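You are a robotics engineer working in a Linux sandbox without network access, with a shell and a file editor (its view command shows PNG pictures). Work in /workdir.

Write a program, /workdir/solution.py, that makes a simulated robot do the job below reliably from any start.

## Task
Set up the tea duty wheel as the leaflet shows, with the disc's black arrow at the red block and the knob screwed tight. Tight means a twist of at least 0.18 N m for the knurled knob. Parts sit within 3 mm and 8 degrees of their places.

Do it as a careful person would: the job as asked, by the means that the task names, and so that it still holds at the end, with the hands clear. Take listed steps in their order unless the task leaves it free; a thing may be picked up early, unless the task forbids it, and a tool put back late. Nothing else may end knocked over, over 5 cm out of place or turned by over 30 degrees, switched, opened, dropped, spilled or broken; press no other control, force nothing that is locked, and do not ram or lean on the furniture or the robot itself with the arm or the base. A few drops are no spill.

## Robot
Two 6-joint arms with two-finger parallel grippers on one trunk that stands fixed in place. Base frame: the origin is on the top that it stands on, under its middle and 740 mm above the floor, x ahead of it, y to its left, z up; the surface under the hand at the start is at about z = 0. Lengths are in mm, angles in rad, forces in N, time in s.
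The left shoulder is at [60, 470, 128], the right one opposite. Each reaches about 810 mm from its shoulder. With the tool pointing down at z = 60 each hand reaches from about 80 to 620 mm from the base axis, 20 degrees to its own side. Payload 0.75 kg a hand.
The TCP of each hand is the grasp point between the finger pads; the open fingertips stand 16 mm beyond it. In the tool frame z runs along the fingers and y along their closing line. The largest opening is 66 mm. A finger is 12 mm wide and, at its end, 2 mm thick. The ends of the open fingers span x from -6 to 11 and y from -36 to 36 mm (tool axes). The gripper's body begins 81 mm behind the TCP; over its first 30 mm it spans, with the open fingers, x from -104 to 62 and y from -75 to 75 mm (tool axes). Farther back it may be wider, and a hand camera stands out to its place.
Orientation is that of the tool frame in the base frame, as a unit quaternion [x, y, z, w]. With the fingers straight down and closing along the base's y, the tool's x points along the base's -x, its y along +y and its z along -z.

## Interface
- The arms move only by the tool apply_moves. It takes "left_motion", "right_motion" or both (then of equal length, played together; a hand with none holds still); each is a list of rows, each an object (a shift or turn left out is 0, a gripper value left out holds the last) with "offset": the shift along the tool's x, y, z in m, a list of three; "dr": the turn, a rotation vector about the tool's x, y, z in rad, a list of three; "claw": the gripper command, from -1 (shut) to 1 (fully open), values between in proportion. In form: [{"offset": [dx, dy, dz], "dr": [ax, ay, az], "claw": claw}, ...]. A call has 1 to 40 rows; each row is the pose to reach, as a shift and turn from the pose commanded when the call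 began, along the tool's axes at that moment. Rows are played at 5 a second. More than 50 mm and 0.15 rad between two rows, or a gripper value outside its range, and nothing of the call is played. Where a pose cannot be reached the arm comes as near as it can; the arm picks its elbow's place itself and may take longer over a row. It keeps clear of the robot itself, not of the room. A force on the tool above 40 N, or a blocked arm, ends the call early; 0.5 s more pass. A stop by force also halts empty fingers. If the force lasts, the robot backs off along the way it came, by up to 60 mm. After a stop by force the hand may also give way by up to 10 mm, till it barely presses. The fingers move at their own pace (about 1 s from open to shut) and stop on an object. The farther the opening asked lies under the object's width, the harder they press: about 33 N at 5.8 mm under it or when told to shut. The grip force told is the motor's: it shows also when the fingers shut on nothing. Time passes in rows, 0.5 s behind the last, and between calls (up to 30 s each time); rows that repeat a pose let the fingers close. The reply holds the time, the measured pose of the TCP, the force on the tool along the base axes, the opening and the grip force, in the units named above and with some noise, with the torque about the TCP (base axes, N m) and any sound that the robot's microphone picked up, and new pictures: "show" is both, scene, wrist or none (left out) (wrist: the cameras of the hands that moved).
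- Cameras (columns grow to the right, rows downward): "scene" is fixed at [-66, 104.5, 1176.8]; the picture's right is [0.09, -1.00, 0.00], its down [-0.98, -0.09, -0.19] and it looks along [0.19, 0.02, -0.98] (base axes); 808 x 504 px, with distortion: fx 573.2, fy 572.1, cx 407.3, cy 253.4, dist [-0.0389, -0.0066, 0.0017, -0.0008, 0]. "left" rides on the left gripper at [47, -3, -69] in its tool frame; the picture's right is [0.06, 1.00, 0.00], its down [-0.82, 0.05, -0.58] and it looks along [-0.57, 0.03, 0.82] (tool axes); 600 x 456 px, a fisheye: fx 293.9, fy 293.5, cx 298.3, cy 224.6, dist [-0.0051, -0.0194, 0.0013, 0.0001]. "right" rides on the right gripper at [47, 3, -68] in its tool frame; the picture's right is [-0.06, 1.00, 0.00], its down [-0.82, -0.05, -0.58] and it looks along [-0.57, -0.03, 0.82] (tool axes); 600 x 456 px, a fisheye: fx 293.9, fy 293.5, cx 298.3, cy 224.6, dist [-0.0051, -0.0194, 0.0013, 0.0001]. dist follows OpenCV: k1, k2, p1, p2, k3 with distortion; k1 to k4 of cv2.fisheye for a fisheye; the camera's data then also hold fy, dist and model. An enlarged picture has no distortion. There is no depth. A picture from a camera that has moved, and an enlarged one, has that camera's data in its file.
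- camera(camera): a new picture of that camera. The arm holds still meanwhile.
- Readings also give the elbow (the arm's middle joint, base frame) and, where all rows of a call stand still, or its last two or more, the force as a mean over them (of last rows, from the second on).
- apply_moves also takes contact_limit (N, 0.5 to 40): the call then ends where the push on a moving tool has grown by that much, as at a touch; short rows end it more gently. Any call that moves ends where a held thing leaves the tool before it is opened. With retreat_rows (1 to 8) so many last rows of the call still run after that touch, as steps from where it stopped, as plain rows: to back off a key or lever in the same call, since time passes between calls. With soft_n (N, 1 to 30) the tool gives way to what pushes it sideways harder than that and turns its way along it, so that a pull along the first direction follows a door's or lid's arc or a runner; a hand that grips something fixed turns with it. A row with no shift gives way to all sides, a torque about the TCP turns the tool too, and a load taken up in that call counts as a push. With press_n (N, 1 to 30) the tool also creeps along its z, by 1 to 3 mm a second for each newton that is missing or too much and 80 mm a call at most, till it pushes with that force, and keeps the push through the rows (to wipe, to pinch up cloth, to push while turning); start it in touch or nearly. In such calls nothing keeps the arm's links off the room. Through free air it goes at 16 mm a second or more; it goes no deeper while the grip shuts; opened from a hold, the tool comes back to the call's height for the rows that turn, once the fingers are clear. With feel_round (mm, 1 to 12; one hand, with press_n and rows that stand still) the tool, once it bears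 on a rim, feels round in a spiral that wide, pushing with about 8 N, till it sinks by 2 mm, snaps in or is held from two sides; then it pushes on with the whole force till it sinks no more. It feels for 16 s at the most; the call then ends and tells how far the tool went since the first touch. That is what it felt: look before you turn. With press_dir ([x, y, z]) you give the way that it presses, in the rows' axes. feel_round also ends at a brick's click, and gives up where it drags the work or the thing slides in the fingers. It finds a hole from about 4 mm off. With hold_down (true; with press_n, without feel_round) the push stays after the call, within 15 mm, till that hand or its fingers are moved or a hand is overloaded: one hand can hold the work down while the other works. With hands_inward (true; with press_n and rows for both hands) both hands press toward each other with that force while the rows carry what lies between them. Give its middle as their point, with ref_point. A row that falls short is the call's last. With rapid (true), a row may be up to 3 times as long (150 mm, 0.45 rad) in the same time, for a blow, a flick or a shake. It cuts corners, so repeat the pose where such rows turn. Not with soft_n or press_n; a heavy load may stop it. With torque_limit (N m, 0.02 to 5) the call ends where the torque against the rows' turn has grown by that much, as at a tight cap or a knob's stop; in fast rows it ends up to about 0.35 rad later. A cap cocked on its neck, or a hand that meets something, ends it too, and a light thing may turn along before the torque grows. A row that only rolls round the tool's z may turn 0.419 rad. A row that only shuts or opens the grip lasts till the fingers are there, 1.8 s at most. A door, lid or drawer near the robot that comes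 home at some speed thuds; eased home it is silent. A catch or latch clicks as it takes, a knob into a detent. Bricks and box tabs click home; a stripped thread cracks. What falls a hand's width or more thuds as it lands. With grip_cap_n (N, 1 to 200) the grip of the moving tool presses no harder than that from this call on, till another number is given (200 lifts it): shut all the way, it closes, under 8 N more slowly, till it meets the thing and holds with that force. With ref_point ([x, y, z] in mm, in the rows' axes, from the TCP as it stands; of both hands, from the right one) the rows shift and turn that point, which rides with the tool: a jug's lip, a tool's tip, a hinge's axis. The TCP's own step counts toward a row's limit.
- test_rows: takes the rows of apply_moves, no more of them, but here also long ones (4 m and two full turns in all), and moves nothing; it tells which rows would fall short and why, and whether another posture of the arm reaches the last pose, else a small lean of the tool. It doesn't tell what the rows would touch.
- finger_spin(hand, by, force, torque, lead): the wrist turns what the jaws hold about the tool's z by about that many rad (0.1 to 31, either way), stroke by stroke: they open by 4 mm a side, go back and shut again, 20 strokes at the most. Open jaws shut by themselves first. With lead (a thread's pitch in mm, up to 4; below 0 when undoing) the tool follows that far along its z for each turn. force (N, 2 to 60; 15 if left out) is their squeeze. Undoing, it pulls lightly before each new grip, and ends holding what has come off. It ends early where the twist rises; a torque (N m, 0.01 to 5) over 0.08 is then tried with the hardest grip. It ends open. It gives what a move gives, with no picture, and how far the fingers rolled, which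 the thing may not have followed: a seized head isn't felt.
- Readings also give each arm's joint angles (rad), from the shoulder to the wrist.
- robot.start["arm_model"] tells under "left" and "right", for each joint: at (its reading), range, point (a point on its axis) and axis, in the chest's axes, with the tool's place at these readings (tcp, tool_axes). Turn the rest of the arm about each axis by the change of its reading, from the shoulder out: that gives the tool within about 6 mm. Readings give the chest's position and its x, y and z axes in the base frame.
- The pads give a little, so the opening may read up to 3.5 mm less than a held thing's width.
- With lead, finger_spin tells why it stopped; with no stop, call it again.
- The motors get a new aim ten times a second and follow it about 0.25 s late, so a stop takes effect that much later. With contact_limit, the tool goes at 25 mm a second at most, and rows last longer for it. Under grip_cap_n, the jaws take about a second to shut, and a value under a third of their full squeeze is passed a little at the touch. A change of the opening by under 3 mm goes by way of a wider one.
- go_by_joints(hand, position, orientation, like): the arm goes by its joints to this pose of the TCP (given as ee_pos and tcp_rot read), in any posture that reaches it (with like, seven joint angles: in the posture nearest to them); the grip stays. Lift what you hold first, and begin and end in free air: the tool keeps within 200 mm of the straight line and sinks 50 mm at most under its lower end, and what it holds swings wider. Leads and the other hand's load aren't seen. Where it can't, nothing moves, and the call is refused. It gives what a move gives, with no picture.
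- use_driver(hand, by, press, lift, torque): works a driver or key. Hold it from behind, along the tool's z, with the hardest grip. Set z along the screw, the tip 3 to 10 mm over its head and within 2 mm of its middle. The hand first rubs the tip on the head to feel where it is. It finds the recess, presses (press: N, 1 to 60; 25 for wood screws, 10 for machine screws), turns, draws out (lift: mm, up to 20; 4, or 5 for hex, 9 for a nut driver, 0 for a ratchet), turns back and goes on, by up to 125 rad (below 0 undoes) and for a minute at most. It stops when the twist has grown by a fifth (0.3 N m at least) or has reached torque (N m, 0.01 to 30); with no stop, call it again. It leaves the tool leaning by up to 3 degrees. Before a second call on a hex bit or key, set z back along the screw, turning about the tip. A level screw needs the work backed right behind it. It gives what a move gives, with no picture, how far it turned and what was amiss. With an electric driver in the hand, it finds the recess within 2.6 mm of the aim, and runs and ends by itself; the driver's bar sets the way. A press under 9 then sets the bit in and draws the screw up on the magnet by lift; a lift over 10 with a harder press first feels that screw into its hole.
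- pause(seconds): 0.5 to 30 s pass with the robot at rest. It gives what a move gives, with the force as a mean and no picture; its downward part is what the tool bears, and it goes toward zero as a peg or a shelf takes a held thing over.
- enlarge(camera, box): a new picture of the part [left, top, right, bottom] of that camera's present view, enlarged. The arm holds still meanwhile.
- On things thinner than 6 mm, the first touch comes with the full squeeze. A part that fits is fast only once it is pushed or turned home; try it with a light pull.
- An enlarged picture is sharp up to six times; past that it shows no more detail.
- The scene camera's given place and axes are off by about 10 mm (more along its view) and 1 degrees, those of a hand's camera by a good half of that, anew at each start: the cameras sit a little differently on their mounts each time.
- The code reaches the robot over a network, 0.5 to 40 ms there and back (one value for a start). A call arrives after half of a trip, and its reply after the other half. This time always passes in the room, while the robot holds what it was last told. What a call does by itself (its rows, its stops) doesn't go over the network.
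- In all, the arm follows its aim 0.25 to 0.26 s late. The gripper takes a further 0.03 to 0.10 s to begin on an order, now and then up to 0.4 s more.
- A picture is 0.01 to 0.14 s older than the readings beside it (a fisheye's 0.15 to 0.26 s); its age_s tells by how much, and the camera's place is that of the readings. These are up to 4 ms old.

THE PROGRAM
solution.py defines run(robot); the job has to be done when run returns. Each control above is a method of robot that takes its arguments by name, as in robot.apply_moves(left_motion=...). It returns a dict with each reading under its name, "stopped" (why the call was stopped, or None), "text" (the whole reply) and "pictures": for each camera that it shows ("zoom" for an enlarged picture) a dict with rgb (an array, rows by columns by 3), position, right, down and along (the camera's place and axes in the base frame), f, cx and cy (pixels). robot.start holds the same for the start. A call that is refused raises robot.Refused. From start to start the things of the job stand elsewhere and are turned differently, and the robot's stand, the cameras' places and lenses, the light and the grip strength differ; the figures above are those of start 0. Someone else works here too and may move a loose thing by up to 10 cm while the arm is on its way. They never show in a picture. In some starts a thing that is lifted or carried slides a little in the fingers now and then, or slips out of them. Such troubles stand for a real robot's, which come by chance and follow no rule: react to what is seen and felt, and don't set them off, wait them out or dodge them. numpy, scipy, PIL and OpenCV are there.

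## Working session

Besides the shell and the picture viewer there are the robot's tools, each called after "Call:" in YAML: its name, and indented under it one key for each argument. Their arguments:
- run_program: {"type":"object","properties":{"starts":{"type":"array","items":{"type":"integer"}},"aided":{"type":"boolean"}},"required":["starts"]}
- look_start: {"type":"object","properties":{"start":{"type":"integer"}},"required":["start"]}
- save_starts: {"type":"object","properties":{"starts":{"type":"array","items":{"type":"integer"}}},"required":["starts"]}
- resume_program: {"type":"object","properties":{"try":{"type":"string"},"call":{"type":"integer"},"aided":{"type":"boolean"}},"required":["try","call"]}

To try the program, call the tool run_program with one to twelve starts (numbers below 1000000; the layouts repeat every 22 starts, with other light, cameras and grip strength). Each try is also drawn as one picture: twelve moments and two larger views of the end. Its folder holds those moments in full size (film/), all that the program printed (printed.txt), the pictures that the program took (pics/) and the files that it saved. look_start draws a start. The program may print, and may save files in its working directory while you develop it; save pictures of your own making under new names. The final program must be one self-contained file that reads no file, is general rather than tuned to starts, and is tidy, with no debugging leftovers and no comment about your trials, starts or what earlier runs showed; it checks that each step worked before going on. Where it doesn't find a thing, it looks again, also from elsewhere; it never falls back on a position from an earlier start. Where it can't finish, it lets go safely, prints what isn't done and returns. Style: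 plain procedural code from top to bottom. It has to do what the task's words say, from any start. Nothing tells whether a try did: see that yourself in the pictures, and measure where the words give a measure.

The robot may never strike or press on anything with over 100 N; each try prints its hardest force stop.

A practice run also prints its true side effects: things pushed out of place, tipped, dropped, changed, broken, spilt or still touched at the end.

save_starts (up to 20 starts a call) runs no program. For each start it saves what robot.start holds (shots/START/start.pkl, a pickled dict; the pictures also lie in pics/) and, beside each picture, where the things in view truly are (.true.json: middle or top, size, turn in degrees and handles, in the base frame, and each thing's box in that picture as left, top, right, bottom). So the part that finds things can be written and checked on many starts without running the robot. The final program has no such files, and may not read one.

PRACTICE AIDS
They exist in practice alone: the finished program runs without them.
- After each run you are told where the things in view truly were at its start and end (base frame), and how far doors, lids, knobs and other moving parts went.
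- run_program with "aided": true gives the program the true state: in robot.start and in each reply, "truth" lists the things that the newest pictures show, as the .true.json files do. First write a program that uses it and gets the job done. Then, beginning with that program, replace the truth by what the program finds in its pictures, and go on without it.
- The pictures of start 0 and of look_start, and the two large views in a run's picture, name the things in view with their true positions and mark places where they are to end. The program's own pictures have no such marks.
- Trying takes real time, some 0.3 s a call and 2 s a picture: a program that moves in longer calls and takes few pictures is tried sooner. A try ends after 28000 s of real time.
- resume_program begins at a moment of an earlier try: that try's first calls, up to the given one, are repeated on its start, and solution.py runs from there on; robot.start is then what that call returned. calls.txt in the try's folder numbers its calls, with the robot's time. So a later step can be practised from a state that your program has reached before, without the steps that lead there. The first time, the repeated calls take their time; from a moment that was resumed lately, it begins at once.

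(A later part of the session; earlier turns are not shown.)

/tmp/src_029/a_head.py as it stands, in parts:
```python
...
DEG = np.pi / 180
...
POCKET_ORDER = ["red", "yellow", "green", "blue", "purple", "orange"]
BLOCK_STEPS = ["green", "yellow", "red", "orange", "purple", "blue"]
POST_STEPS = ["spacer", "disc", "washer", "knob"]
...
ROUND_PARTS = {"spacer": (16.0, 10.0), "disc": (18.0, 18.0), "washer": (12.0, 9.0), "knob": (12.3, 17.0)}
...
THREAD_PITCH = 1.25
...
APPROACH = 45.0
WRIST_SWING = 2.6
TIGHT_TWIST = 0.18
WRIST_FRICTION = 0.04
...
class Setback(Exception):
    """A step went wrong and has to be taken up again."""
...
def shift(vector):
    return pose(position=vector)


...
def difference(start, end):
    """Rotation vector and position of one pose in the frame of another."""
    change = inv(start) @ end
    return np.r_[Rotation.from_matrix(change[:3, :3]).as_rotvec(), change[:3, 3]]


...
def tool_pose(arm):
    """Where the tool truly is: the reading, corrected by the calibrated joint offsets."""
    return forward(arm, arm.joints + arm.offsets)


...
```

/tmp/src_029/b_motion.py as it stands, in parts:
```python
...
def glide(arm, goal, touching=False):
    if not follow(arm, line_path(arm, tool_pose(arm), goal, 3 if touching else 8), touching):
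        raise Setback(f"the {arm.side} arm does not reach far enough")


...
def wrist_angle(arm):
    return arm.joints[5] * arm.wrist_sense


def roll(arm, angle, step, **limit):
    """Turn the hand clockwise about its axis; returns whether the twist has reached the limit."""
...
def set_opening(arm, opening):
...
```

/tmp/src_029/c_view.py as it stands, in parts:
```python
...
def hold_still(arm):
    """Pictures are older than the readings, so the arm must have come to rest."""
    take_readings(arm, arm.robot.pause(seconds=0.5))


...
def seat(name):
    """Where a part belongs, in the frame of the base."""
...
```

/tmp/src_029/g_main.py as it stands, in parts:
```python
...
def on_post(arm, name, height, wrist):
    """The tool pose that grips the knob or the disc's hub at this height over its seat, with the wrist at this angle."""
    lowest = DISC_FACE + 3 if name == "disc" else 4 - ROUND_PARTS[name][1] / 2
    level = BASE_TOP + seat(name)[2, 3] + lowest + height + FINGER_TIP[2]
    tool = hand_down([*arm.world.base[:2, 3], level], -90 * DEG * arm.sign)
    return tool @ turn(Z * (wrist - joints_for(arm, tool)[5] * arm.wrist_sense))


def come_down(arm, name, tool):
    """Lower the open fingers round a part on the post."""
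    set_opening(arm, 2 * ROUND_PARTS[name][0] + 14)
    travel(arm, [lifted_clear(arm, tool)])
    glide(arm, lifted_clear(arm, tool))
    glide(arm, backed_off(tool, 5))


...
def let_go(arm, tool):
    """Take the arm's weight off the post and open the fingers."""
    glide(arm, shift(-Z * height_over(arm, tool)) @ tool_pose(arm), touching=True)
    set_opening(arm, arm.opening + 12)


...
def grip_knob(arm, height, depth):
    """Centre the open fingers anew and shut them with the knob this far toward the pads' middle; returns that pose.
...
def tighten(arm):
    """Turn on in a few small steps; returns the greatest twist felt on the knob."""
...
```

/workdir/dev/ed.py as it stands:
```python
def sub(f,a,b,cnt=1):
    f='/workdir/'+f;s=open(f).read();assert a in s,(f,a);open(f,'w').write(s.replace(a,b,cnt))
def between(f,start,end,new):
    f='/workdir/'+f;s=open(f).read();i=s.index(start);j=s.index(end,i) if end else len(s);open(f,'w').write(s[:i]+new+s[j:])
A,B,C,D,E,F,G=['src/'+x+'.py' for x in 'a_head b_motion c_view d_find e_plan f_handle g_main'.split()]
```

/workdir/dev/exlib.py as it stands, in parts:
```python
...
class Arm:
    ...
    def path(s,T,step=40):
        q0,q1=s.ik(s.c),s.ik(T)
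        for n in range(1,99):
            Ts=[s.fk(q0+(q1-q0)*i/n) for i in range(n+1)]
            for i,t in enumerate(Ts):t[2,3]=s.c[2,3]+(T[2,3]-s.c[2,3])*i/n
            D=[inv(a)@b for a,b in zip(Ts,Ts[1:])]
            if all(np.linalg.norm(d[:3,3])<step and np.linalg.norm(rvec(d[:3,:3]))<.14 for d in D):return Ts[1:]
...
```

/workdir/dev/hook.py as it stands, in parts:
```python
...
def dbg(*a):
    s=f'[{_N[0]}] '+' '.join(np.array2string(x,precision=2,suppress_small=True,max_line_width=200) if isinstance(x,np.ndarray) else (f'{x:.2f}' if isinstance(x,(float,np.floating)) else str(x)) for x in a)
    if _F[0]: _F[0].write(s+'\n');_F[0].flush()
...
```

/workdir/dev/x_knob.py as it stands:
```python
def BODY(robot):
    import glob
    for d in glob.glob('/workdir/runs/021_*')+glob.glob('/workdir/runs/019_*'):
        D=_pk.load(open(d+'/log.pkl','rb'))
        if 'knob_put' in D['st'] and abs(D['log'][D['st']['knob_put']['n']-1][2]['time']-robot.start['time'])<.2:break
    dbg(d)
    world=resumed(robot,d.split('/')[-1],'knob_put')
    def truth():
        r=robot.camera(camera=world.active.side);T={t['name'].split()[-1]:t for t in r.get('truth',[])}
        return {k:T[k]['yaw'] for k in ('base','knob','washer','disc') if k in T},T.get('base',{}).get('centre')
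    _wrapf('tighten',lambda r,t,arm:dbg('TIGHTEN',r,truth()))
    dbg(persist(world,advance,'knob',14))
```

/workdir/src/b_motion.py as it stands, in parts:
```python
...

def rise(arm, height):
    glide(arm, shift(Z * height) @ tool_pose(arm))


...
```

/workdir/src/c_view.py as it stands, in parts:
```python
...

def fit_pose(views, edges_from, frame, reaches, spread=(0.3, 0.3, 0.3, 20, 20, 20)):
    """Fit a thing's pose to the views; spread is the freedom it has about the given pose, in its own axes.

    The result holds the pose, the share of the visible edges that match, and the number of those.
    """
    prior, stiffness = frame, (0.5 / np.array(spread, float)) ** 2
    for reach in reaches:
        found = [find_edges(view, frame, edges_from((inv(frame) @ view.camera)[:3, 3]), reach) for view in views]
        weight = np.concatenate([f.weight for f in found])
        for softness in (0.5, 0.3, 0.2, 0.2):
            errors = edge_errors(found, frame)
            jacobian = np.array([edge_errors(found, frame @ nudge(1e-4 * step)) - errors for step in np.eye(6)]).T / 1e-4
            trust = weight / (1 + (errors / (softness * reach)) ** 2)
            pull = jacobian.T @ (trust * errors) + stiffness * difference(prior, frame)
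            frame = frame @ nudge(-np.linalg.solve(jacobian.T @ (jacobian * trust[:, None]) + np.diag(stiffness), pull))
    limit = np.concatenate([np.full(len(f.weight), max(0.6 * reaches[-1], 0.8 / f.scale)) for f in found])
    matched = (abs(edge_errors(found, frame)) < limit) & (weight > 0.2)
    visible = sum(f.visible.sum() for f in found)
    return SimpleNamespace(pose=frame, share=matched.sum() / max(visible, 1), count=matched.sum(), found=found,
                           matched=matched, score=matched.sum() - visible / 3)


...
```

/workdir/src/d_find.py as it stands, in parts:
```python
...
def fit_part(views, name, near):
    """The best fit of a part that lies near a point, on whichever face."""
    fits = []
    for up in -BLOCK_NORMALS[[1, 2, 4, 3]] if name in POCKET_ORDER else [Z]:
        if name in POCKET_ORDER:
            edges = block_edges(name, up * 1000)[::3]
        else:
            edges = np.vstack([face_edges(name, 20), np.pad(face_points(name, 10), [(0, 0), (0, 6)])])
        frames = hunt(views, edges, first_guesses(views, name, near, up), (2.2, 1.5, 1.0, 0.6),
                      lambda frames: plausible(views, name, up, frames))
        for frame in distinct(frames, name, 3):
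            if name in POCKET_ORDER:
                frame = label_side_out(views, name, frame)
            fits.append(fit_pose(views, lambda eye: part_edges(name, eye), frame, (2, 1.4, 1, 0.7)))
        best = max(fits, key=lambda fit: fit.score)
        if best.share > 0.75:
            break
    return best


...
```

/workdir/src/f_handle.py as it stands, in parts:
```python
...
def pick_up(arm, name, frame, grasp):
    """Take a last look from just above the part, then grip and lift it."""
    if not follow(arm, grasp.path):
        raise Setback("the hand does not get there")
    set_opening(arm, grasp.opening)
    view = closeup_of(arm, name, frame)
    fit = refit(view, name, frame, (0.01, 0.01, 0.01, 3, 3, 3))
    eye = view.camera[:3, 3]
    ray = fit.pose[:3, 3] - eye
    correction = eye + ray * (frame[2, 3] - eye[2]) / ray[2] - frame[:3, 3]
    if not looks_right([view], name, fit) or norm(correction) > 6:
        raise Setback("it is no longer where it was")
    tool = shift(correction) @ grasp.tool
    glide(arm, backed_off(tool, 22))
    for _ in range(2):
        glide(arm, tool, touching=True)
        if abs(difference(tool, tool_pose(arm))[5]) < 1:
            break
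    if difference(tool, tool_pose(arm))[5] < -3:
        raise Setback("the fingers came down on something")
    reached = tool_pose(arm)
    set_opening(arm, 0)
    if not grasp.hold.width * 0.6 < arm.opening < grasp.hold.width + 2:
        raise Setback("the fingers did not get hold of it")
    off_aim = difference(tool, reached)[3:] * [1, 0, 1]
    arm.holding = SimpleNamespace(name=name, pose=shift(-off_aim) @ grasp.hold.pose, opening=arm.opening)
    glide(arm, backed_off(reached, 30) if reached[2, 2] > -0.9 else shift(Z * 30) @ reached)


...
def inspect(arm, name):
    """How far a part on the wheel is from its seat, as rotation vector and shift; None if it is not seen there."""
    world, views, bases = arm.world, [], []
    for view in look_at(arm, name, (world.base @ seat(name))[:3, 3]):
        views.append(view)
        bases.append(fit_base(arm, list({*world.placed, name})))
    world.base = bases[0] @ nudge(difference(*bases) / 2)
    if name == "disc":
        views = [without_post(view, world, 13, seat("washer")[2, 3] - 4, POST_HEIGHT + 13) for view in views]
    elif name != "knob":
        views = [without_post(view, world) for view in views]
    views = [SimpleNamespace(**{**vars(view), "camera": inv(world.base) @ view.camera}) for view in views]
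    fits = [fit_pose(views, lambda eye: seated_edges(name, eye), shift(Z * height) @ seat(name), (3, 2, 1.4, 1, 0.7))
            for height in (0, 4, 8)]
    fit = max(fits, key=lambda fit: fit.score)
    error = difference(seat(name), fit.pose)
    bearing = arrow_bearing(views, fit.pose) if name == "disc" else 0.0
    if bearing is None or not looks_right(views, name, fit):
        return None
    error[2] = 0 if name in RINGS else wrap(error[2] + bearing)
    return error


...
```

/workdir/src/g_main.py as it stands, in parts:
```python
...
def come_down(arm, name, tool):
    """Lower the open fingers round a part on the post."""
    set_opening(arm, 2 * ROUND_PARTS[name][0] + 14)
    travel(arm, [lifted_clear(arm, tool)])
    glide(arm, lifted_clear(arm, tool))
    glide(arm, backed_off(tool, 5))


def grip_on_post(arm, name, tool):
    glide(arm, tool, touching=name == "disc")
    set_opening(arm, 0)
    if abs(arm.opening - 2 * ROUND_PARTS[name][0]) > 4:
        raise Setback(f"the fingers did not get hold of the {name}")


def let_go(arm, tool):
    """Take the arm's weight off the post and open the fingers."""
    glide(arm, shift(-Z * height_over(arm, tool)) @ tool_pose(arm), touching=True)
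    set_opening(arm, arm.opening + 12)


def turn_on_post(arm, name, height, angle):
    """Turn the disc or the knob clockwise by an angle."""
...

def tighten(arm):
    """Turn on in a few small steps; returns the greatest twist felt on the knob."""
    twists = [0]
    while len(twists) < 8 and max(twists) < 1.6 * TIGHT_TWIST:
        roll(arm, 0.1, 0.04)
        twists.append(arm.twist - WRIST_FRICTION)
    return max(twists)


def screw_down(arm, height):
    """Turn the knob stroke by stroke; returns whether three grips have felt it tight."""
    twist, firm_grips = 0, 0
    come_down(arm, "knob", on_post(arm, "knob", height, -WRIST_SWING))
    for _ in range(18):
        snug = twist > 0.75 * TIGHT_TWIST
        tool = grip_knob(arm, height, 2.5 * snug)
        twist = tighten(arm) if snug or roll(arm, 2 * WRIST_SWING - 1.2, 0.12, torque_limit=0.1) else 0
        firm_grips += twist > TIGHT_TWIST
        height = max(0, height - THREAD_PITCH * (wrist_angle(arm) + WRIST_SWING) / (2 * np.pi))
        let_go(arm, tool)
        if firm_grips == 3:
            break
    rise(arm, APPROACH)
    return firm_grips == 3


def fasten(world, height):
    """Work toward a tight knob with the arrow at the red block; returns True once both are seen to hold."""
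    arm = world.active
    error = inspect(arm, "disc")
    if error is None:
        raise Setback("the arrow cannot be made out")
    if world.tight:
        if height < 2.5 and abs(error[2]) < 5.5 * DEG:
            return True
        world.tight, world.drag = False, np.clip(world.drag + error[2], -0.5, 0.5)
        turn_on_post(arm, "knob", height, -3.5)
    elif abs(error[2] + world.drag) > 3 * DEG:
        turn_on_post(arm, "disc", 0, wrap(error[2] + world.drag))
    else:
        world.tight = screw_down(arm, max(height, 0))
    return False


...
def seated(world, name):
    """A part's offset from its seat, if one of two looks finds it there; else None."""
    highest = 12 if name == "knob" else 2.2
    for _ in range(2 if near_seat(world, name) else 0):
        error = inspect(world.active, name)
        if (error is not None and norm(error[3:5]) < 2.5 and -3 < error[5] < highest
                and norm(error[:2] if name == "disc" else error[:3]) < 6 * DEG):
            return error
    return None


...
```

```bash
cd /workdir; cat > /tmp/e3.py <<'E'
from ed import *
sub(C,'def fit_pose(views, edges_from, frame, reaches, spread=(0.3, 0.3, 0.3, 20, 20, 20)):','''def freedom(name, angle):
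    """How far a fit may turn and shift a part; a round one's outline tells nothing of its spin."""
    return angle, angle, angle if name in POCKET_ORDER else 0.001, 20, 20, 20


def fit_pose(views, edges_from, frame, reaches, spread):''')
sub(D,'frame, (2, 1.4, 1, 0.7)))','frame, (2, 1.4, 1, 0.7), freedom(name, 0.3)))')
sub(F,'''shift(Z * height) @ seat(name), (3, 2, 1.4, 1, 0.7))
            for height in (0, 4, 8)]''','''shift(Z * height) @ seat(name), (3, 2, 1.4, 1, 0.7),
                     freedom(name, 0.1)) for height in (0, 4, 8)]''')
sub(B,'def rise(','''def settle(arm, goal, touching):
    """Glide to a pose, and once more if the soft joints leave the hand short of it or beyond it."""
    for _ in range(2):
        glide(arm, goal, touching)
        if abs(difference(goal, tool_pose(arm))[5]) < 1:
            break


def rise(''')
sub(F,'''    for _ in range(2):
        glide(arm, tool, touching=True)
        if abs(difference(tool, tool_pose(arm))[5]) < 1:
            break
''','''    settle(arm, tool, touching=True)
''')
sub(G,'glide(arm, tool, touching=name == "disc")','settle(arm, tool, touching=name == "disc")')
sub(G,'set_opening(arm, 2 * ROUND_PARTS[name][0] + 14)','set_opening(arm, 2 * ROUND_PARTS[name][0] + 22)')
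sub(G,'''tool_pose(arm), touching=True)
    set_opening(arm, arm.opening + 12)


def turn_on_post''','''tool_pose(arm), touching=True)
    set_opening(arm, arm.opening + 22)


def turn_on_post''')
between(G,'def tighten','def fasten','''def tighten(arm):
    """Turn on in small steps until the twist is ample or the pads begin to slip; returns the greatest twist felt."""
    greatest = 0
    for _ in range(11):
        roll(arm, 0.07, 0.04)
        twist = arm.twist - WRIST_FRICTION
        greatest = max(greatest, twist)
        if greatest > 1.55 * TIGHT_TWIST or greatest > max(TIGHT_TWIST, twist + 0.05):
            break
    return greatest


def screw_down(arm, height):
    """Run the knob down in long strokes, then tighten it in short ones; returns whether several have felt it tight."""
    snug, firmness = False, 0
    come_down(arm, "knob", on_post(arm, "knob", height, -WRIST_SWING))
    for _ in range(20):
        tool = grip_knob(arm, height, 2.5 * snug)
        if snug:
            share = tighten(arm) / TIGHT_TWIST
            snug, firmness = share > 0.6, firmness + share * (share > 1)
        else:
            snug = roll(arm, 2 * WRIST_SWING - 1.2, 0.12, torque_limit=0.1)
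        height = max(0, height - THREAD_PITCH * (wrist_angle(arm) + WRIST_SWING) / (2 * np.pi))
        let_go(arm, tool)
        if firmness > 3:
            break
    rise(arm, APPROACH)
    return firmness > 3


''')
sub(G,'error[:3]) < 6 * DEG','error[:3]) < 7 * DEG')
E
./py /tmp/e3.py; sed -i "s#'/workdir/runs/021_\*')+glob.glob('/workdir/runs/019_\*')#'/workdir/runs/029_*')#" dev/x_knob.py; ./mk dev/x_knob.py; grep -H "CHECKPOINT knob_put" runs/029*/dbg.txt | tr '\n' ' '; cat dev/tcases.py; ls -la /tmp/cases.pkl
```

```text
runs/029_start110/dbg.txt:[718] CHECKPOINT knob_put runs/029_start110/dbg.txt:[901] CHECKPOINT knob_put runs/029_start112/dbg.txt:[648] CHECKPOINT knob_put runs/029_start113/dbg.txt:[881] CHECKPOINT knob_put runs/029_start115/dbg.txt:[889] CHECKPOINT knob_put runs/029_start115/dbg.txt:[1135] CHECKPOINT knob_put runs/029_start117/dbg.txt:[869] CHECKPOINT knob_put runs/029_start118/dbg.txt:[1146] CHECKPOINT knob_put runs/029_start119/dbg.txt:[1032] CHECKPOINT knob_put runs/029_start119/dbg.txt:[1069] CHECKPOINT knob_put runs/029_start123/dbg.txt:[1138] CHECKPOINT knob_put runs/029_start125/dbg.txt:[796] CHECKPOINT knob_put runs/029_start126/dbg.txt:[650] CHECKPOINT knob_put runs/029_start127/dbg.txt:[705] CHECKPOINT knob_put runs/029_start128/dbg.txt:[746] CHECKPOINT knob_put exec(open('/workdir/dev/rp.py').read())
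_F[0]=None
def unpack(d):
    d=dict(d);d['image']=np.float32(d['image']*d['sc']+d['lo']);d['free']=np.unpackbits(d['free'])[:d['image'][...,0].size].reshape(d['image'].shape[:2]);return SimpleNamespace(**d)
CASES=pickle.load(open('/tmp/cases.pkl','rb'))
if __name__=='__main__':
  rnd=np.random.default_rng(1)
  for c in CASES[int(sys.argv[1])::2]:
    if len(sys.argv)>2 and c['name'] not in sys.argv[2:]:continue
    V=[unpack(v) for v in c['views']];out=[];t=time.process_time()
    for k in range(2):
        near=c['near']+(rnd.uniform(-6,6,3) if k else 0)
        f=fit_part(V,c['name'],near);out.append(f)
    d=norm(out[0].pose[:3,3]-out[1].pose[:3,3]);do=norm(out[0].pose[:3,3]-c['old'])
    if d>1 or do>1 or min(f.share for f in out)<.7:_print(c['id'],c['name'],'old',c['share'],c['old'],'|',*[f'{f.share:.2f} {f.pose[:3,3]} t{tilt(f.pose)/DEG:.0f}' for f in out],f'{(time.process_time()-t)/2:.1f}s')
-rw-r--r-- 1 agent agent 207132339 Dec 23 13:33 /tmp/cases.pkl
```

```bash
cd /workdir; grep -E "inspect knob|fit_part knob" runs/029_start119/dbg.txt; sed -i "s#'/workdir/runs/029_\*')#'/workdir/runs/029_*')+glob.glob('/workdir/runs/021_*')#" dev/x_knob.py; ./mk dev/x_knob.py; (./py dev/tcases.py 0 spacer disc washer knob > /tmp/t0.txt 2>&1 & ./py dev/tcases.py 1 spacer disc washer knob > /tmp/t1.txt 2>&1; wait); cat /tmp/t0.txt /tmp/t1.txt | cut -c1-200
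```

```text
[808] fit_part knob 0.98 176 [ 119.02 -357.86   19.63] near [ 116. -362.   20.] tilt 1.57 1.82
[1041] fit_part knob 0.99 178 [ 269.84 -150.29   19.28] near [ 270.47 -149.32   16.75] tilt 0.59 1.62
[1081] inspect knob [ 0.53 -2.13  0.    0.39 -0.05  7.87] share 0.77 139
[1231] inspect knob [-0.57  0.6   0.    0.22  0.08  0.73] share 0.93 168
48:732 spacer old 0.44 [ 245.28 -281.1    24.11] | 0.45 [ 243.78 -280.13   23.66] t28 0.43 [ 243.99 -279.33   23.17] t28 2.2s
48:792 disc old 0.77 [ 351.19 -214.96   18.15] | 0.77 [ 351.27 -215.36   17.16] t1 0.77 [ 351.27 -215.35   17.17] t1 3.5s
50:577 knob old 0.54 [  86.81 -288.64   -0.89] | 0.82 [  89.17 -289.3    11.79] t44 0.83 [  89.18 -289.29   11.81] t44 2.6s
50:621 knob old 0.68 [  91.26 -305.28   15.22] | 0.89 [  89.12 -289.36   11.65] t43 0.88 [  89.12 -289.39   11.63] t43 2.7s
50:656 knob old 0.6 [  90.07 -283.55   -8.69] | 0.87 [  89.02 -289.87   11.88] t45 0.84 [  89.01 -289.92   12.01] t46 2.4s
50:746 knob old 0.58 [  86.94 -289.37   -2.07] | 0.90 [  88.92 -289.54   11.29] t44 0.91 [  88.92 -289.53   11.3 ] t44 2.6s
50:785 knob old 0.7 [  97.2  -310.04   -1.69] | 0.85 [  89.08 -289.55   11.78] t42 0.86 [  89.23 -289.44   11.89] t43 2.4s
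50:877 knob old 0.59 [  91.99 -277.44   19.27] | 0.82 [  88.96 -289.91   11.9 ] t42 0.83 [  88.97 -289.88   11.92] t42 2.5s
51:889 disc old 0.73 [207.29 -19.56  45.74] | 0.73 [207.2  -19.02  44.45] t0 0.73 [207.18 -19.03  44.44] t0 3.1s
48:668 spacer old 0.42 [ 246.58 -281.47   23.5 ] | 0.42 [ 246.27 -281.83   23.88] t31 0.43 [ 246.39 -281.69   23.9 ] t31 1.9s
50:603 knob old 0.56 [  89.31 -288.47    1.29] | 0.93 [  89.09 -289.72   11.5 ] t46 0.94 [  89.09 -289.74   11.52] t46 2.6s
50:639 knob old 0.55 [  88.08 -290.21   -0.49] | 0.69 [  87.47 -291.9     5.82] t51 0.87 [  89.2  -289.96   12.09] t45 2.4s
50:726 knob old 0.52 [  89.67 -289.45    5.93] | 0.94 [  89.02 -289.6    11.57] t46 0.94 [  89.02 -289.6    11.57] t46 2.4s
50:766 knob old 0.52 [  88.22 -294.77    1.37] | 0.96 [  88.98 -289.49   11.77] t46 0.97 [  88.98 -289.49   11.77] t46 2.5s
50:854 knob old 0.56 [  86.07 -288.68    0.39] | 0.87 [  89.11 -289.39   11.51] t44 0.87 [  89.12 -289.34   11.39] t43 2.4s
50:895 knob old 0.55 [  87.26 -294.3    -2.97] | 0.88 [  89.69 -289.87   12.87] t46 0.87 [  89.64 -289.9    12.73] t46 2.3s
```

Call:
resume_program:
  try: "021_start98"
  call: 787
  aided: true

```text
start 98: the program ran to its end; ended at 1151 s after 0 calls; force stops 0; side effects: none; picture: runs/030_start98/film.png
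truly, at the start (base frame, mm): wheel base middle [215.0, 20.0, 43.0], turned -90.0 degrees; red name block middle [194.0, 193.0, 23.0], turned -111.0 degrees; yellow name block middle [61.0, 208.0, 13.0], turned -164.0 degrees; green name block middle [230.0, 270.0, 23.0], turned -75.0 degrees; blue name block middle [51.0, 125.0, 13.0], turned -158.0 degrees; purple name block middle [166.0, 339.0, 23.0], turned -156.0 degrees; orange name block middle [49.0, 291.0, 13.0], turned -159.0 degrees; black spacer middle [-65.0, -117.0, 5.0], turned -179.0 degrees; duty disc middle [249.0, -213.0, 19.0], turned -107.0 degrees; pink washer middle [149.0, -221.0, 15.0], turned -29.0 degrees; knurled knob middle [117.0, -337.0, 19.0], turned 0.0 degrees; teal work board middle [270.0, 20.0, 5.0], turned -90.0 degrees; tea duty wheel leaflet middle [543.0, 420.0, 133.0], turned -90.0 degrees
truly, at the end (base frame, mm): wheel base middle [215.0, 20.0, 43.0], turned -90.0 degrees; red name block middle [135.0, 20.0, 30.0], turned -90.0 degrees; yellow name block middle [175.0, -49.0, 30.0], turned -30.0 degrees; green name block middle [255.0, -49.0, 30.0], turned 30.0 degrees; blue name block middle [294.0, 20.0, 30.0], turned 90.0 degrees; purple name block middle [255.0, 88.0, 30.0], turned 150.0 degrees; orange name block middle [176.0, 88.0, 30.0], turned -150.0 degrees; duty disc middle [215.0, 19.0, 45.0], turned -90.0 degrees; pink washer middle [215.0, 19.0, 59.0], turned -20.0 degrees; knurled knob middle [215.0, 20.0, 78.0], turned -147.0 degrees; teal work board middle [270.0, 20.0, 5.0], turned -90.0 degrees; tea duty wheel leaflet middle [543.0, 420.0, 133.0], turned -90.0 degrees
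Traceback (most recent call last):
  File "solution.py", line 1758, in run
    try:(body or globals().get('BODY') or _run)(_Rec(robot))
        ~~~~~~~~~~~~~~~~~~~~~~~~~~~~~~~~~~~~~~~^^^^^^^^^^^^^
  File "solution.py", line 1771, in BODY
    if 'knob_put' in D['st'] and abs(D['log'][D['st']['knob_put']['n']-1][2]['time']-robot.start['time'])<.2:break
                                     ~~~~~~~~~~~~~~~~~~~~~~~~~~~~~~~~~~~~~~~^^^^^^^^
KeyError: 'time'

calls 0 wall 1 cpu 1
```

```bash
cd /workdir; sed -i "s#\[2\]\['time'\]-robot#[2].get('time',0)-robot#" dev/x_knob.py; ./mk dev/x_knob.py
```

```text
(no output)
```

Call:
resume_program:
  try: "021_start98"
  call: 787
  aided: true

```text
start 98: the program ran to its end; ended at 1507 s after 213 calls; force stops 0; side effects: none; picture: runs/031_start98/film.png
truly, at the start (base frame, mm): wheel base middle [215.0, 20.0, 43.0], turned -90.0 degrees; red name block middle [194.0, 193.0, 23.0], turned -111.0 degrees; yellow name block middle [61.0, 208.0, 13.0], turned -164.0 degrees; green name block middle [230.0, 270.0, 23.0], turned -75.0 degrees; blue name block middle [51.0, 125.0, 13.0], turned -158.0 degrees; purple name block middle [166.0, 339.0, 23.0], turned -156.0 degrees; orange name block middle [49.0, 291.0, 13.0], turned -159.0 degrees; black spacer middle [-65.0, -117.0, 5.0], turned -179.0 degrees; duty disc middle [249.0, -213.0, 19.0], turned -107.0 degrees; pink washer middle [149.0, -221.0, 15.0], turned -29.0 degrees; knurled knob middle [117.0, -337.0, 19.0], turned 0.0 degrees; teal work board middle [270.0, 20.0, 5.0], turned -90.0 degrees; tea duty wheel leaflet middle [543.0, 420.0, 133.0], turned -90.0 degrees
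truly, at the end (base frame, mm): wheel base middle [215.0, 20.0, 43.0], turned -90.0 degrees; red name block middle [135.0, 20.0, 30.0], turned -90.0 degrees; yellow name block middle [175.0, -49.0, 30.0], turned -30.0 degrees; green name block middle [255.0, -49.0, 30.0], turned 29.0 degrees; blue name block middle [294.0, 19.0, 30.0], turned 89.0 degrees; purple name block middle [255.0, 88.0, 30.0], turned 150.0 degrees; orange name block middle [176.0, 88.0, 30.0], turned -151.0 degrees; duty disc middle [215.0, 19.0, 45.0], turned -93.0 degrees; pink washer middle [215.0, 20.0, 58.0], turned -24.0 degrees; knurled knob middle [215.0, 20.0, 71.0], turned -46.0 degrees; teal work board middle [270.0, 20.0, 5.0], turned -90.0 degrees; tea duty wheel leaflet middle [543.0, 420.0, 133.0], turned -90.0 degrees
calls 213 wall 575 cpu 13
```

```bash
cd /workdir; cut -c1-135 runs/031*/dbg.txt | sed -e 's/\[2[012]\.[0-9], \[.*$//' -e 's/\[0\.[0-9], \[.*$//'| tail -75
```

```text
[80]   touch [ 0.06  0.15  0.01  0.01  0.   -4.  ]
[81]   roll 4.00 False q 1.39 [215.38  21.67  84.59] 23.90 twist 0.07 
[82]   touch [ 0.34  0.11 -0.13 -0.07  0.12  3.24]
[84]   roll -3.98 False q -2.60 [214.07  23.    87.71] 45.90 twist -0.03 
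[87]   base [216.84  21.56  25.8 ] 179.67 0.06 share 0.90 127
[90]   touch [ 0.12  0.3   0.23  0.07 -0.04 -3.7 ]
[91]   roll 4.00 False q 1.39 [217.08  21.74  83.44] 23.90 twist 0.07 
[92]   touch [0.23 0.11 0.1  0.04 0.01 3.59]
[94]   roll -4.00 False q -2.60 [216.27  22.45  86.84] 46.10 twist -0.02 
[97]   base [216.97  21.47  25.72] 179.54 0.06 share 0.90 126
[100]   touch [ 0.06  0.15  0.01  0.36 -0.35 -3.3 ]
[101]   roll 4.00 False q 1.39 [216.29  21.86  82.77] 23.90 twist 0.07 
[102]   touch [ 0.35  0.11  0.1  -0.07  0.02  3.47]
[104]   roll -3.99 False q -2.59 [217.07  21.96  84.46] 45.90 twist -0.00 
[107]   base [217.05  21.63  25.66] 179.54 0.08 share 0.90 126
[110]   touch [ 0.17  0.19  0.05  0.02  0.02 -4.01]
[111]   roll 4.00 False q 1.39 [216.    21.56  84.2 ] 23.90 twist 0.07 
[112]   touch [ 0.    0.    0.12 -0.   -0.11  1.35]
[114]   roll -3.99 False q -2.60 [215.76  18.98  84.22] 46.10 twist -0.00 
[117]   base [217.24  21.4   25.83] 179.60 0.07 share 0.93 129
[121]   touch [-0.05  0.11 -0.04 -0.04  0.04 -3.99]
[122]   roll 4.00 False q 1.40 [218.37  21.24  79.63] 24.80 twist 0.07 
[123]   touch [0.46 0.1  0.09 0.06 0.17 5.12]
[125]   roll -4.00 False q -2.60 [218.47  22.55  82.32] 47.00 twist 0.00 
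[128]   base [217.28  21.64  25.79] 179.60 0.05 share 0.93 129
[132]   touch [ 0.11  0.05 -0.14  0.17 -0.   -4.01]
[133] STOPPED apply_moves stopped in row 8 (right hand): the torque grew by the amount asked; the commanded pose is now the measured on
[133]   roll 4.00 True q -1.84 [219.51  21.52  85.25] 23.90 twist -0.13 
[134]   touch [ 0.46  0.13 -0.2  -0.07  0.2  -1.3 ]
[136]   roll -0.75 False q -2.60 [217.5   20.73  88.57] 46.10 twist -0.04 
[139]   base [217.2   21.53  25.61] 179.53 0.06 share 0.94 131
[143]   touch [-0.    0.    0.    0.   -0.01 -4.  ]
[144]   roll 0.07 False q -2.54 [215.47  20.18  84.52] 24.10 twist 0.16 
[145]   roll 0.07 False q -2.47 [215.17  20.27  84.51] 24.10 twist 0.13 
[146]   roll 0.07 False q -2.41 [215.18  20.47  84.41] 24.10 twist 0.23 
[147]   roll 0.07 False q -2.34 [215.18  20.66  84.21] 24.10 twist 0.30 
[148]   roll 0.07 False q -2.27 [215.5   20.95  83.71] 24.50 twist 0.23 
[149] TIGHTEN 0.26 ({'base': -90.0, 'knob': -42.0, 'washer': -22.0, 'disc': -91.0}, [215.0, 20.0, 43.0])
[150]   touch [ 0.02 -0.11  0.11  0.   -0.01  0.08]
[152]   roll -0.34 False q -2.60 [215.09  20.67  82.63] 46.40 twist -0.01 
[155]   base [217.25  21.55  25.85] 179.51 0.06 share 0.90 125
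[158]   touch [-0.04  0.1   0.15  0.05 -0.06 -3.99]
[159]   roll 0.07 False q -2.53 [215.47  20.37  82.8 ] 24.70 twist -0.03 
[160]   roll 0.07 False q -2.45 [215.88  20.84  82.07] 24.10 twist -0.03 
[161]   roll 0.07 False q -2.40 [215.78  20.93  81.96] 23.90 twist 0.12 
[162]   roll 0.07 False q -2.35 [216.09  21.24  81.87] 23.90 twist 0.26 
[163]   roll 0.07 False q -2.27 [216.61  21.43  81.77] 24.10 twist 0.29 
[164]   roll 0.07 False q -2.21 [217.01  21.61  81.74] 24.50 twist 0.30 
[165]   roll 0.07 False q -2.13 [217.83  21.91  81.76] 24.70 twist 0.27 
[166]   roll 0.07 False q -2.06 [218.73  21.91  81.76] 24.80 twist 0.22 
[167] TIGHTEN 0.26 ({'base': -90.0, 'knob': -45.0, 'washer': -23.0, 'disc': -92.0}, [215.0, 20.0, 43.0])
[168]   touch [-0.09 -0.13 -0.12  0.09 -0.07  1.97]
[170]   roll -0.54 False q -2.59 [218.52  22.82  83.95] 46.80 twist -0.01 
[173]   base [216.88  21.74  25.88] 179.49 0.08 share 0.90 125
[177]   touch [ 0.12  0.3   0.02 -0.14  0.03 -4.  ]
[178]   roll 0.07 False q -2.54 [215.18  20.14  82.98] 24.80 twist 0.10 
[179]   roll 0.07 False q -2.47 [214.98  20.25  82.99] 24.70 twist 0.08 
[180]   roll 0.07 False q -2.39 [214.17  19.86  83.2 ] 24.10 twist -0.03 
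[181]   roll 0.07 False q -2.34 [214.17  20.04  83.27] 24.10 twist 0.17 
[182]   roll 0.07 False q -2.28 [213.77  20.05  83.28] 24.10 twist 0.28 
[183]   roll 0.07 False q -2.21 [213.37  20.25  83.29] 24.50 twist 0.28 
[184]   roll 0.07 False q -2.14 [213.38  20.55  83.39] 24.70 twist 0.27 
[185]   roll 0.07 False q -2.07 [212.58  20.56  83.41] 24.80 twist 0.22 
[186] TIGHTEN 0.24 ({'base': -90.0, 'knob': -46.0, 'washer': -24.0, 'disc': -93.0}, [215.0, 20.0, 43.0])
[187]   touch [ 0.    0.   -0.    0.1   0.02  0.23]
[189] SCREWED True
[195]   base [217.41  21.3   25.69] 179.83 0.14 share 0.94 174
[201]   base [216.58  21.63  25.98] 179.61 0.05 share 0.92 171
[201] inspect knob [-2.91 -3.82  0.    0.98 -0.37  1.26] share 0.70 126
[207]   base [216.85  21.21  25.66] 179.77 0.07 share 0.93 150
[213]   base [216.91  21.11  25.66] 179.64 0.14 share 0.94 150
[213] inspect disc [ 0.3  -0.14 -2.5   0.01 -0.1  -0.62] share 0.49 135
[213] INSTALLED knob True 11.45
[213] CHECKPOINT knob
[213] True
```

```bash
cd /workdir; grep -H -E "PRINT|left the tool" runs/018*/dbg.txt runs/021*/dbg.txt runs/029*/dbg.txt | grep -v "is set up" | sed -e 's#runs/##' -e 's#/dbg.txt##' | cut -c1-140 | awk -F'[][]' '{k=$1 $3; c[k]++; if(c[k]==1){o[++n]=k; f[k]=$2}} END{for(i=1;i<=n;i++) print f[o[i]], c[o[i]]"x", o[i]}' | grep -v "^.* 018" ; grep -H "slipped\|left the tool" runs/018*/dbg.txt | cut -c1-150; echo; grep -H "  refit" runs/029*/dbg.txt runs/021*/dbg.txt | awk -F'[][]' '{split($4,a," "); m=0; if (a[4]*a[4]+a[5]*a[5]+a[6]*a[6]>16 || a[1]*a[1]+a[2]*a[2]>100) print}' | sed -e 's#runs/##' -e 's#/dbg.txt##' | awk '{k=$1; sub(/:.*/,"",k); key=k $3; if(!(key in s)){s[key]=1; print}}' | cut -c1-120
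```

```text
336 1x 021_start100: PRINT orange: the left arm does not reach far enough
219 1x 021_start107: PRINT green: the right hand cannot get at it
746 10x 021_start88: PRINT knob: the arrow cannot be made out
1134 1x 021_start88: PRINT Not done: knob
726 1x 021_start92: PRINT knob: the arrow cannot be made out
771 1x 021_start94: PRINT knob: the right arm does not reach far enough
1128 7x 021_start95: PRINT orange: the left hand cannot get at it
1132 7x 021_start95: PRINT orange: the right arm finds no way to where it should go
6211 1x 021_start95: PRINT Not done: orange, purple, blue, spacer, disc, washer, knob
1035 3x 021_start96: PRINT knob: the arrow cannot be made out
978 2x 021_start97: PRINT knob: the right arm does not reach far enough
811 1x 021_start98: PRINT knob: the arrow cannot be made out
685 1x 021_start99: PRINT knob: the arrow cannot be made out
1040 1x 029_start115: STOPPED apply_moves stopped in row 6 (right hand): the held thing left the tool; the commanded pose is now the measured 
1040 1x 029_start115: PRINT knob: the right arm stopped: stopped in row 6 (right hand): the held thing left the tool; the commanded pose is no
826 1x 029_start118: PRINT washer: the hand does not get there
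1274 1x 029_start123: STOPPED apply_moves stopped in row 5 (right hand): the held thing left the tool; the commanded pose is now the measured 
1274 1x 029_start123: PRINT knob: the right wrist stopped: stopped in row 5 (right hand): the held thing left the tool; the commanded pose is 
674 2x 029_start126: PRINT knob: the arrow cannot be made out
485 1x 029_start128: PRINT spacer: it is no longer where it was
runs/018_start44/dbg.txt:[600] STOPPED apply_moves stopped in row 6 (left hand): the held thing left the tool; the commanded pose is now the measured 
runs/018_start44/dbg.txt:[600] PRINT blue: the left arm stopped: stopped in row 6 (left hand): the held thing left the tool; the commanded pose is now
runs/018_start44/dbg.txt:[747] STOPPED apply_moves stopped in row 6 (left hand): the held thing left the tool; the commanded pose is now the measured 
runs/018_start44/dbg.txt:[747] PRINT blue: the left arm stopped: stopped in row 6 (left hand): the held thing left the tool; the commanded pose is now
runs/018_start44/dbg.txt:[825] STOPPED apply_moves stopped in row 6 (left hand): the held thing left the tool; the commanded pose is now the measured 
runs/018_start44/dbg.txt:[825] PRINT blue: the left arm stopped: stopped in row 6 (left hand): the held thing left the tool; the commanded pose is now
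runs/018_start44/dbg.txt:[905] STOPPED apply_moves stopped in row 6 (left hand): the held thing left the tool; the commanded pose is now the measured 
runs/018_start44/dbg.txt:[905] PRINT blue: the left arm stopped: stopped in row 6 (left hand): the held thing left the tool; the commanded pose is now
runs/018_start44/dbg.txt:[985] STOPPED apply_moves stopped in row 6 (left hand): the held thing left the tool; the commanded pose is now the measured 
runs/018_start44/dbg.txt:[985] PRINT blue: the left arm stopped: stopped in row 6 (left hand): the held thing left the tool; the commanded pose is now
runs/018_start44/dbg.txt:[1066] STOPPED apply_moves stopped in row 6 (left hand): the held thing left the tool; the commanded pose is now the measured
runs/018_start44/dbg.txt:[1066] PRINT blue: the left arm stopped: stopped in row 6 (left hand): the held thing left the tool; the commanded pose is no
runs/018_start44/dbg.txt:[1145] STOPPED apply_moves stopped in row 6 (left hand): the held thing left the tool; the commanded pose is now the measured
runs/018_start44/dbg.txt:[1145] PRINT blue: the left arm stopped: stopped in row 6 (left hand): the held thing left the tool; the commanded pose is no
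runs/018_start44/dbg.txt:[1224] STOPPED apply_moves stopped in row 6 (left hand): the held thing left the tool; the commanded pose is now the measured
runs/018_start44/dbg.txt:[1224] PRINT blue: the left arm stopped: stopped in row 6 (left hand): the held thing left the tool; the commanded pose is no
runs/018_start44/dbg.txt:[1305] STOPPED apply_moves stopped in row 6 (left hand): the held thing left the tool; the commanded pose is now the measured
runs/018_start44/dbg.txt:[1305] PRINT blue: the left arm stopped: stopped in row 6 (left hand): the held thing left the tool; the commanded pose is no
runs/018_start44/dbg.txt:[1384] STOPPED apply_moves stopped in row 6 (left hand): the held thing left the tool; the commanded pose is now the measured
runs/018_start44/dbg.txt:[1384] PRINT blue: the left arm stopped: stopped in row 6 (left hand): the held thing left the tool; the commanded pose is no
runs/018_start44/dbg.txt:[1463] STOPPED apply_moves stopped in row 6 (left hand): the held thing left the tool; the commanded pose is now the measured
runs/018_start44/dbg.txt:[1463] PRINT blue: the left arm stopped: stopped in row 6 (left hand): the held thing left the tool; the commanded pose is no
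runs/018_start44/dbg.txt:[1542] STOPPED apply_moves stopped in row 6 (left hand): the held thing left the tool; the commanded pose is now the measured
runs/018_start44/dbg.txt:[1542] PRINT blue: the left arm stopped: stopped in row 6 (left hand): the held thing left the tool; the commanded pose is no

029_start110:[238]   refit yellow 0.79 93 [ 0.09  8.67  0.78 -3.   -0.51  6.51]
029_start110:[287]   refit red 0.54 64 [-0.85 11.29  1.   -3.85 -1.01  3.86]
029_start110:[463]   refit blue 0.73 88 [ 0.41 -0.64 -0.43 -6.98  2.03 -1.06]
029_start112:[231]   refit yellow 0.90 108 [-0.03 -0.81  0.92 -0.25 -0.49 -4.56]
029_start112:[584]   refit washer 0.55 42 [  4.76 -10.49  -0.    -1.13   0.02   1.97]
029_start115:[493]   refit red 0.58 68 [-0.65 12.21  0.14 -3.73 -0.13  4.4 ]
029_start115:[776]   refit disc 0.77 120 [-3.   -5.   -0.   -0.94  0.95  4.  ]
029_start118:[1078]   refit washer 0.64 44 [-9.24  9.19  0.    0.84  0.53  2.72]
029_start123:[175]   refit green 1.00 117 [-0.22 -0.31  0.37  0.01  0.03 -4.17]
029_start125:[350]   refit red 0.75 86 [-0.73 14.91  0.25 -3.64 -0.33  6.23]
029_start125:[493]   refit blue 0.97 115 [-0.55  0.32  0.03 -0.11  0.18 -7.06]
029_start125:[715]   refit washer 0.99 87 [ 8.02  2.45 -0.   -0.1   1.88  4.1 ]
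029_start126:[181]   refit green 1.00 116 [ 0.49 -0.72 -0.13  1.32  0.06 -4.18]
029_start126:[431]   refit blue 1.00 116 [-0.29  1.1  -0.13  0.47 -0.02 -4.41]
029_start128:[278]   refit red 0.93 109 [-0.01  0.03  0.35  0.67  0.54 -5.21]
029_start128:[631]   refit disc 0.88 140 [-0.19  0.18  0.   -0.27  0.14 -7.18]
021_start107:[181]   refit green 1.00 119 [-0.06 -0.29  0.   -0.76 -0.37 -7.99]
021_start107:[259]   refit yellow 0.99 118 [-0.01 -1.06  0.88  0.52  0.21 -6.78]
021_start88:[289]   refit red 0.50 58 [ 0.35 13.27  0.86 -3.65 -0.75  3.16]
021_start88:[543]   refit spacer 0.93 98 [-0.12  0.12  0.    0.97  1.43 -4.9 ]
021_start92:[183]   refit green 0.99 118 [ 0.08 -3.61  0.04 -1.87 -0.41 -7.33]
021_start92:[433]   refit purple 1.00 118 [ 0.1   0.77 -0.03  0.67  0.32 -5.71]
021_start92:[483]   refit blue 0.99 117 [-0.16  5.16 -0.12  0.42  0.32 -5.47]
021_start94:[789]   refit knob 0.79 71 [ 0.1  -0.09 -0.   -1.19 -1.21  3.69]
021_start99:[490]   refit spacer 0.84 74 [ 5.45 10.71  0.01 -0.72  0.68  3.09]
021_start99:[598]   refit washer 0.59 44 [ 7.71  7.48 -0.    0.53 -1.47  2.75]
```

```bash
cd /workdir; cat > dev/x_drop.py <<'E'
_DROP={};_follow0=follow;_RN=[None]
def follow(arm,path,touching=False):
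    h=arm.holding
    if _RN[0] is None:
        r=_RN[0]=np.random.default_rng(int(abs(arm.robot.start['pictures']['scene']['f']*1000)))
        for n in list(r.choice(BLOCK_STEPS[1:],2,replace=False))+list(r.choice(POST_STEPS,2,replace=False)):_DROP[str(n)]=int(r.choice([0,1,1,1,1,2]))
        dbg('DROPS',_DROP)
    if h and not touching and h.name in _DROP:
        _DROP[h.name]-=1
        if _DROP[h.name]<0:
            del _DROP[h.name]
            _follow0(arm,path[:int(_RN[0].integers(len(path)))+1]);at=(tool_pose(arm)@h.pose)[:3,3]
            set_opening(arm,arm.opening+5);set_opening(arm,0);hold_still(arm)
            r=arm.robot.camera(camera='scene')
            dbg('DROPPED',h.name,'from',at,[(t['centre'],t.get('yaw'),t.get('size')) for t in r.get('truth',[]) if h.name in t['name']])
            raise Setback('injected drop')
    return _follow0(arm,path,touching)
_persist0=persist
def persist(world,step,name,tries):return _persist0(world,step,name,min(tries,9))
E
./mk dev/x_drop.py
```

```text
(no output)
```

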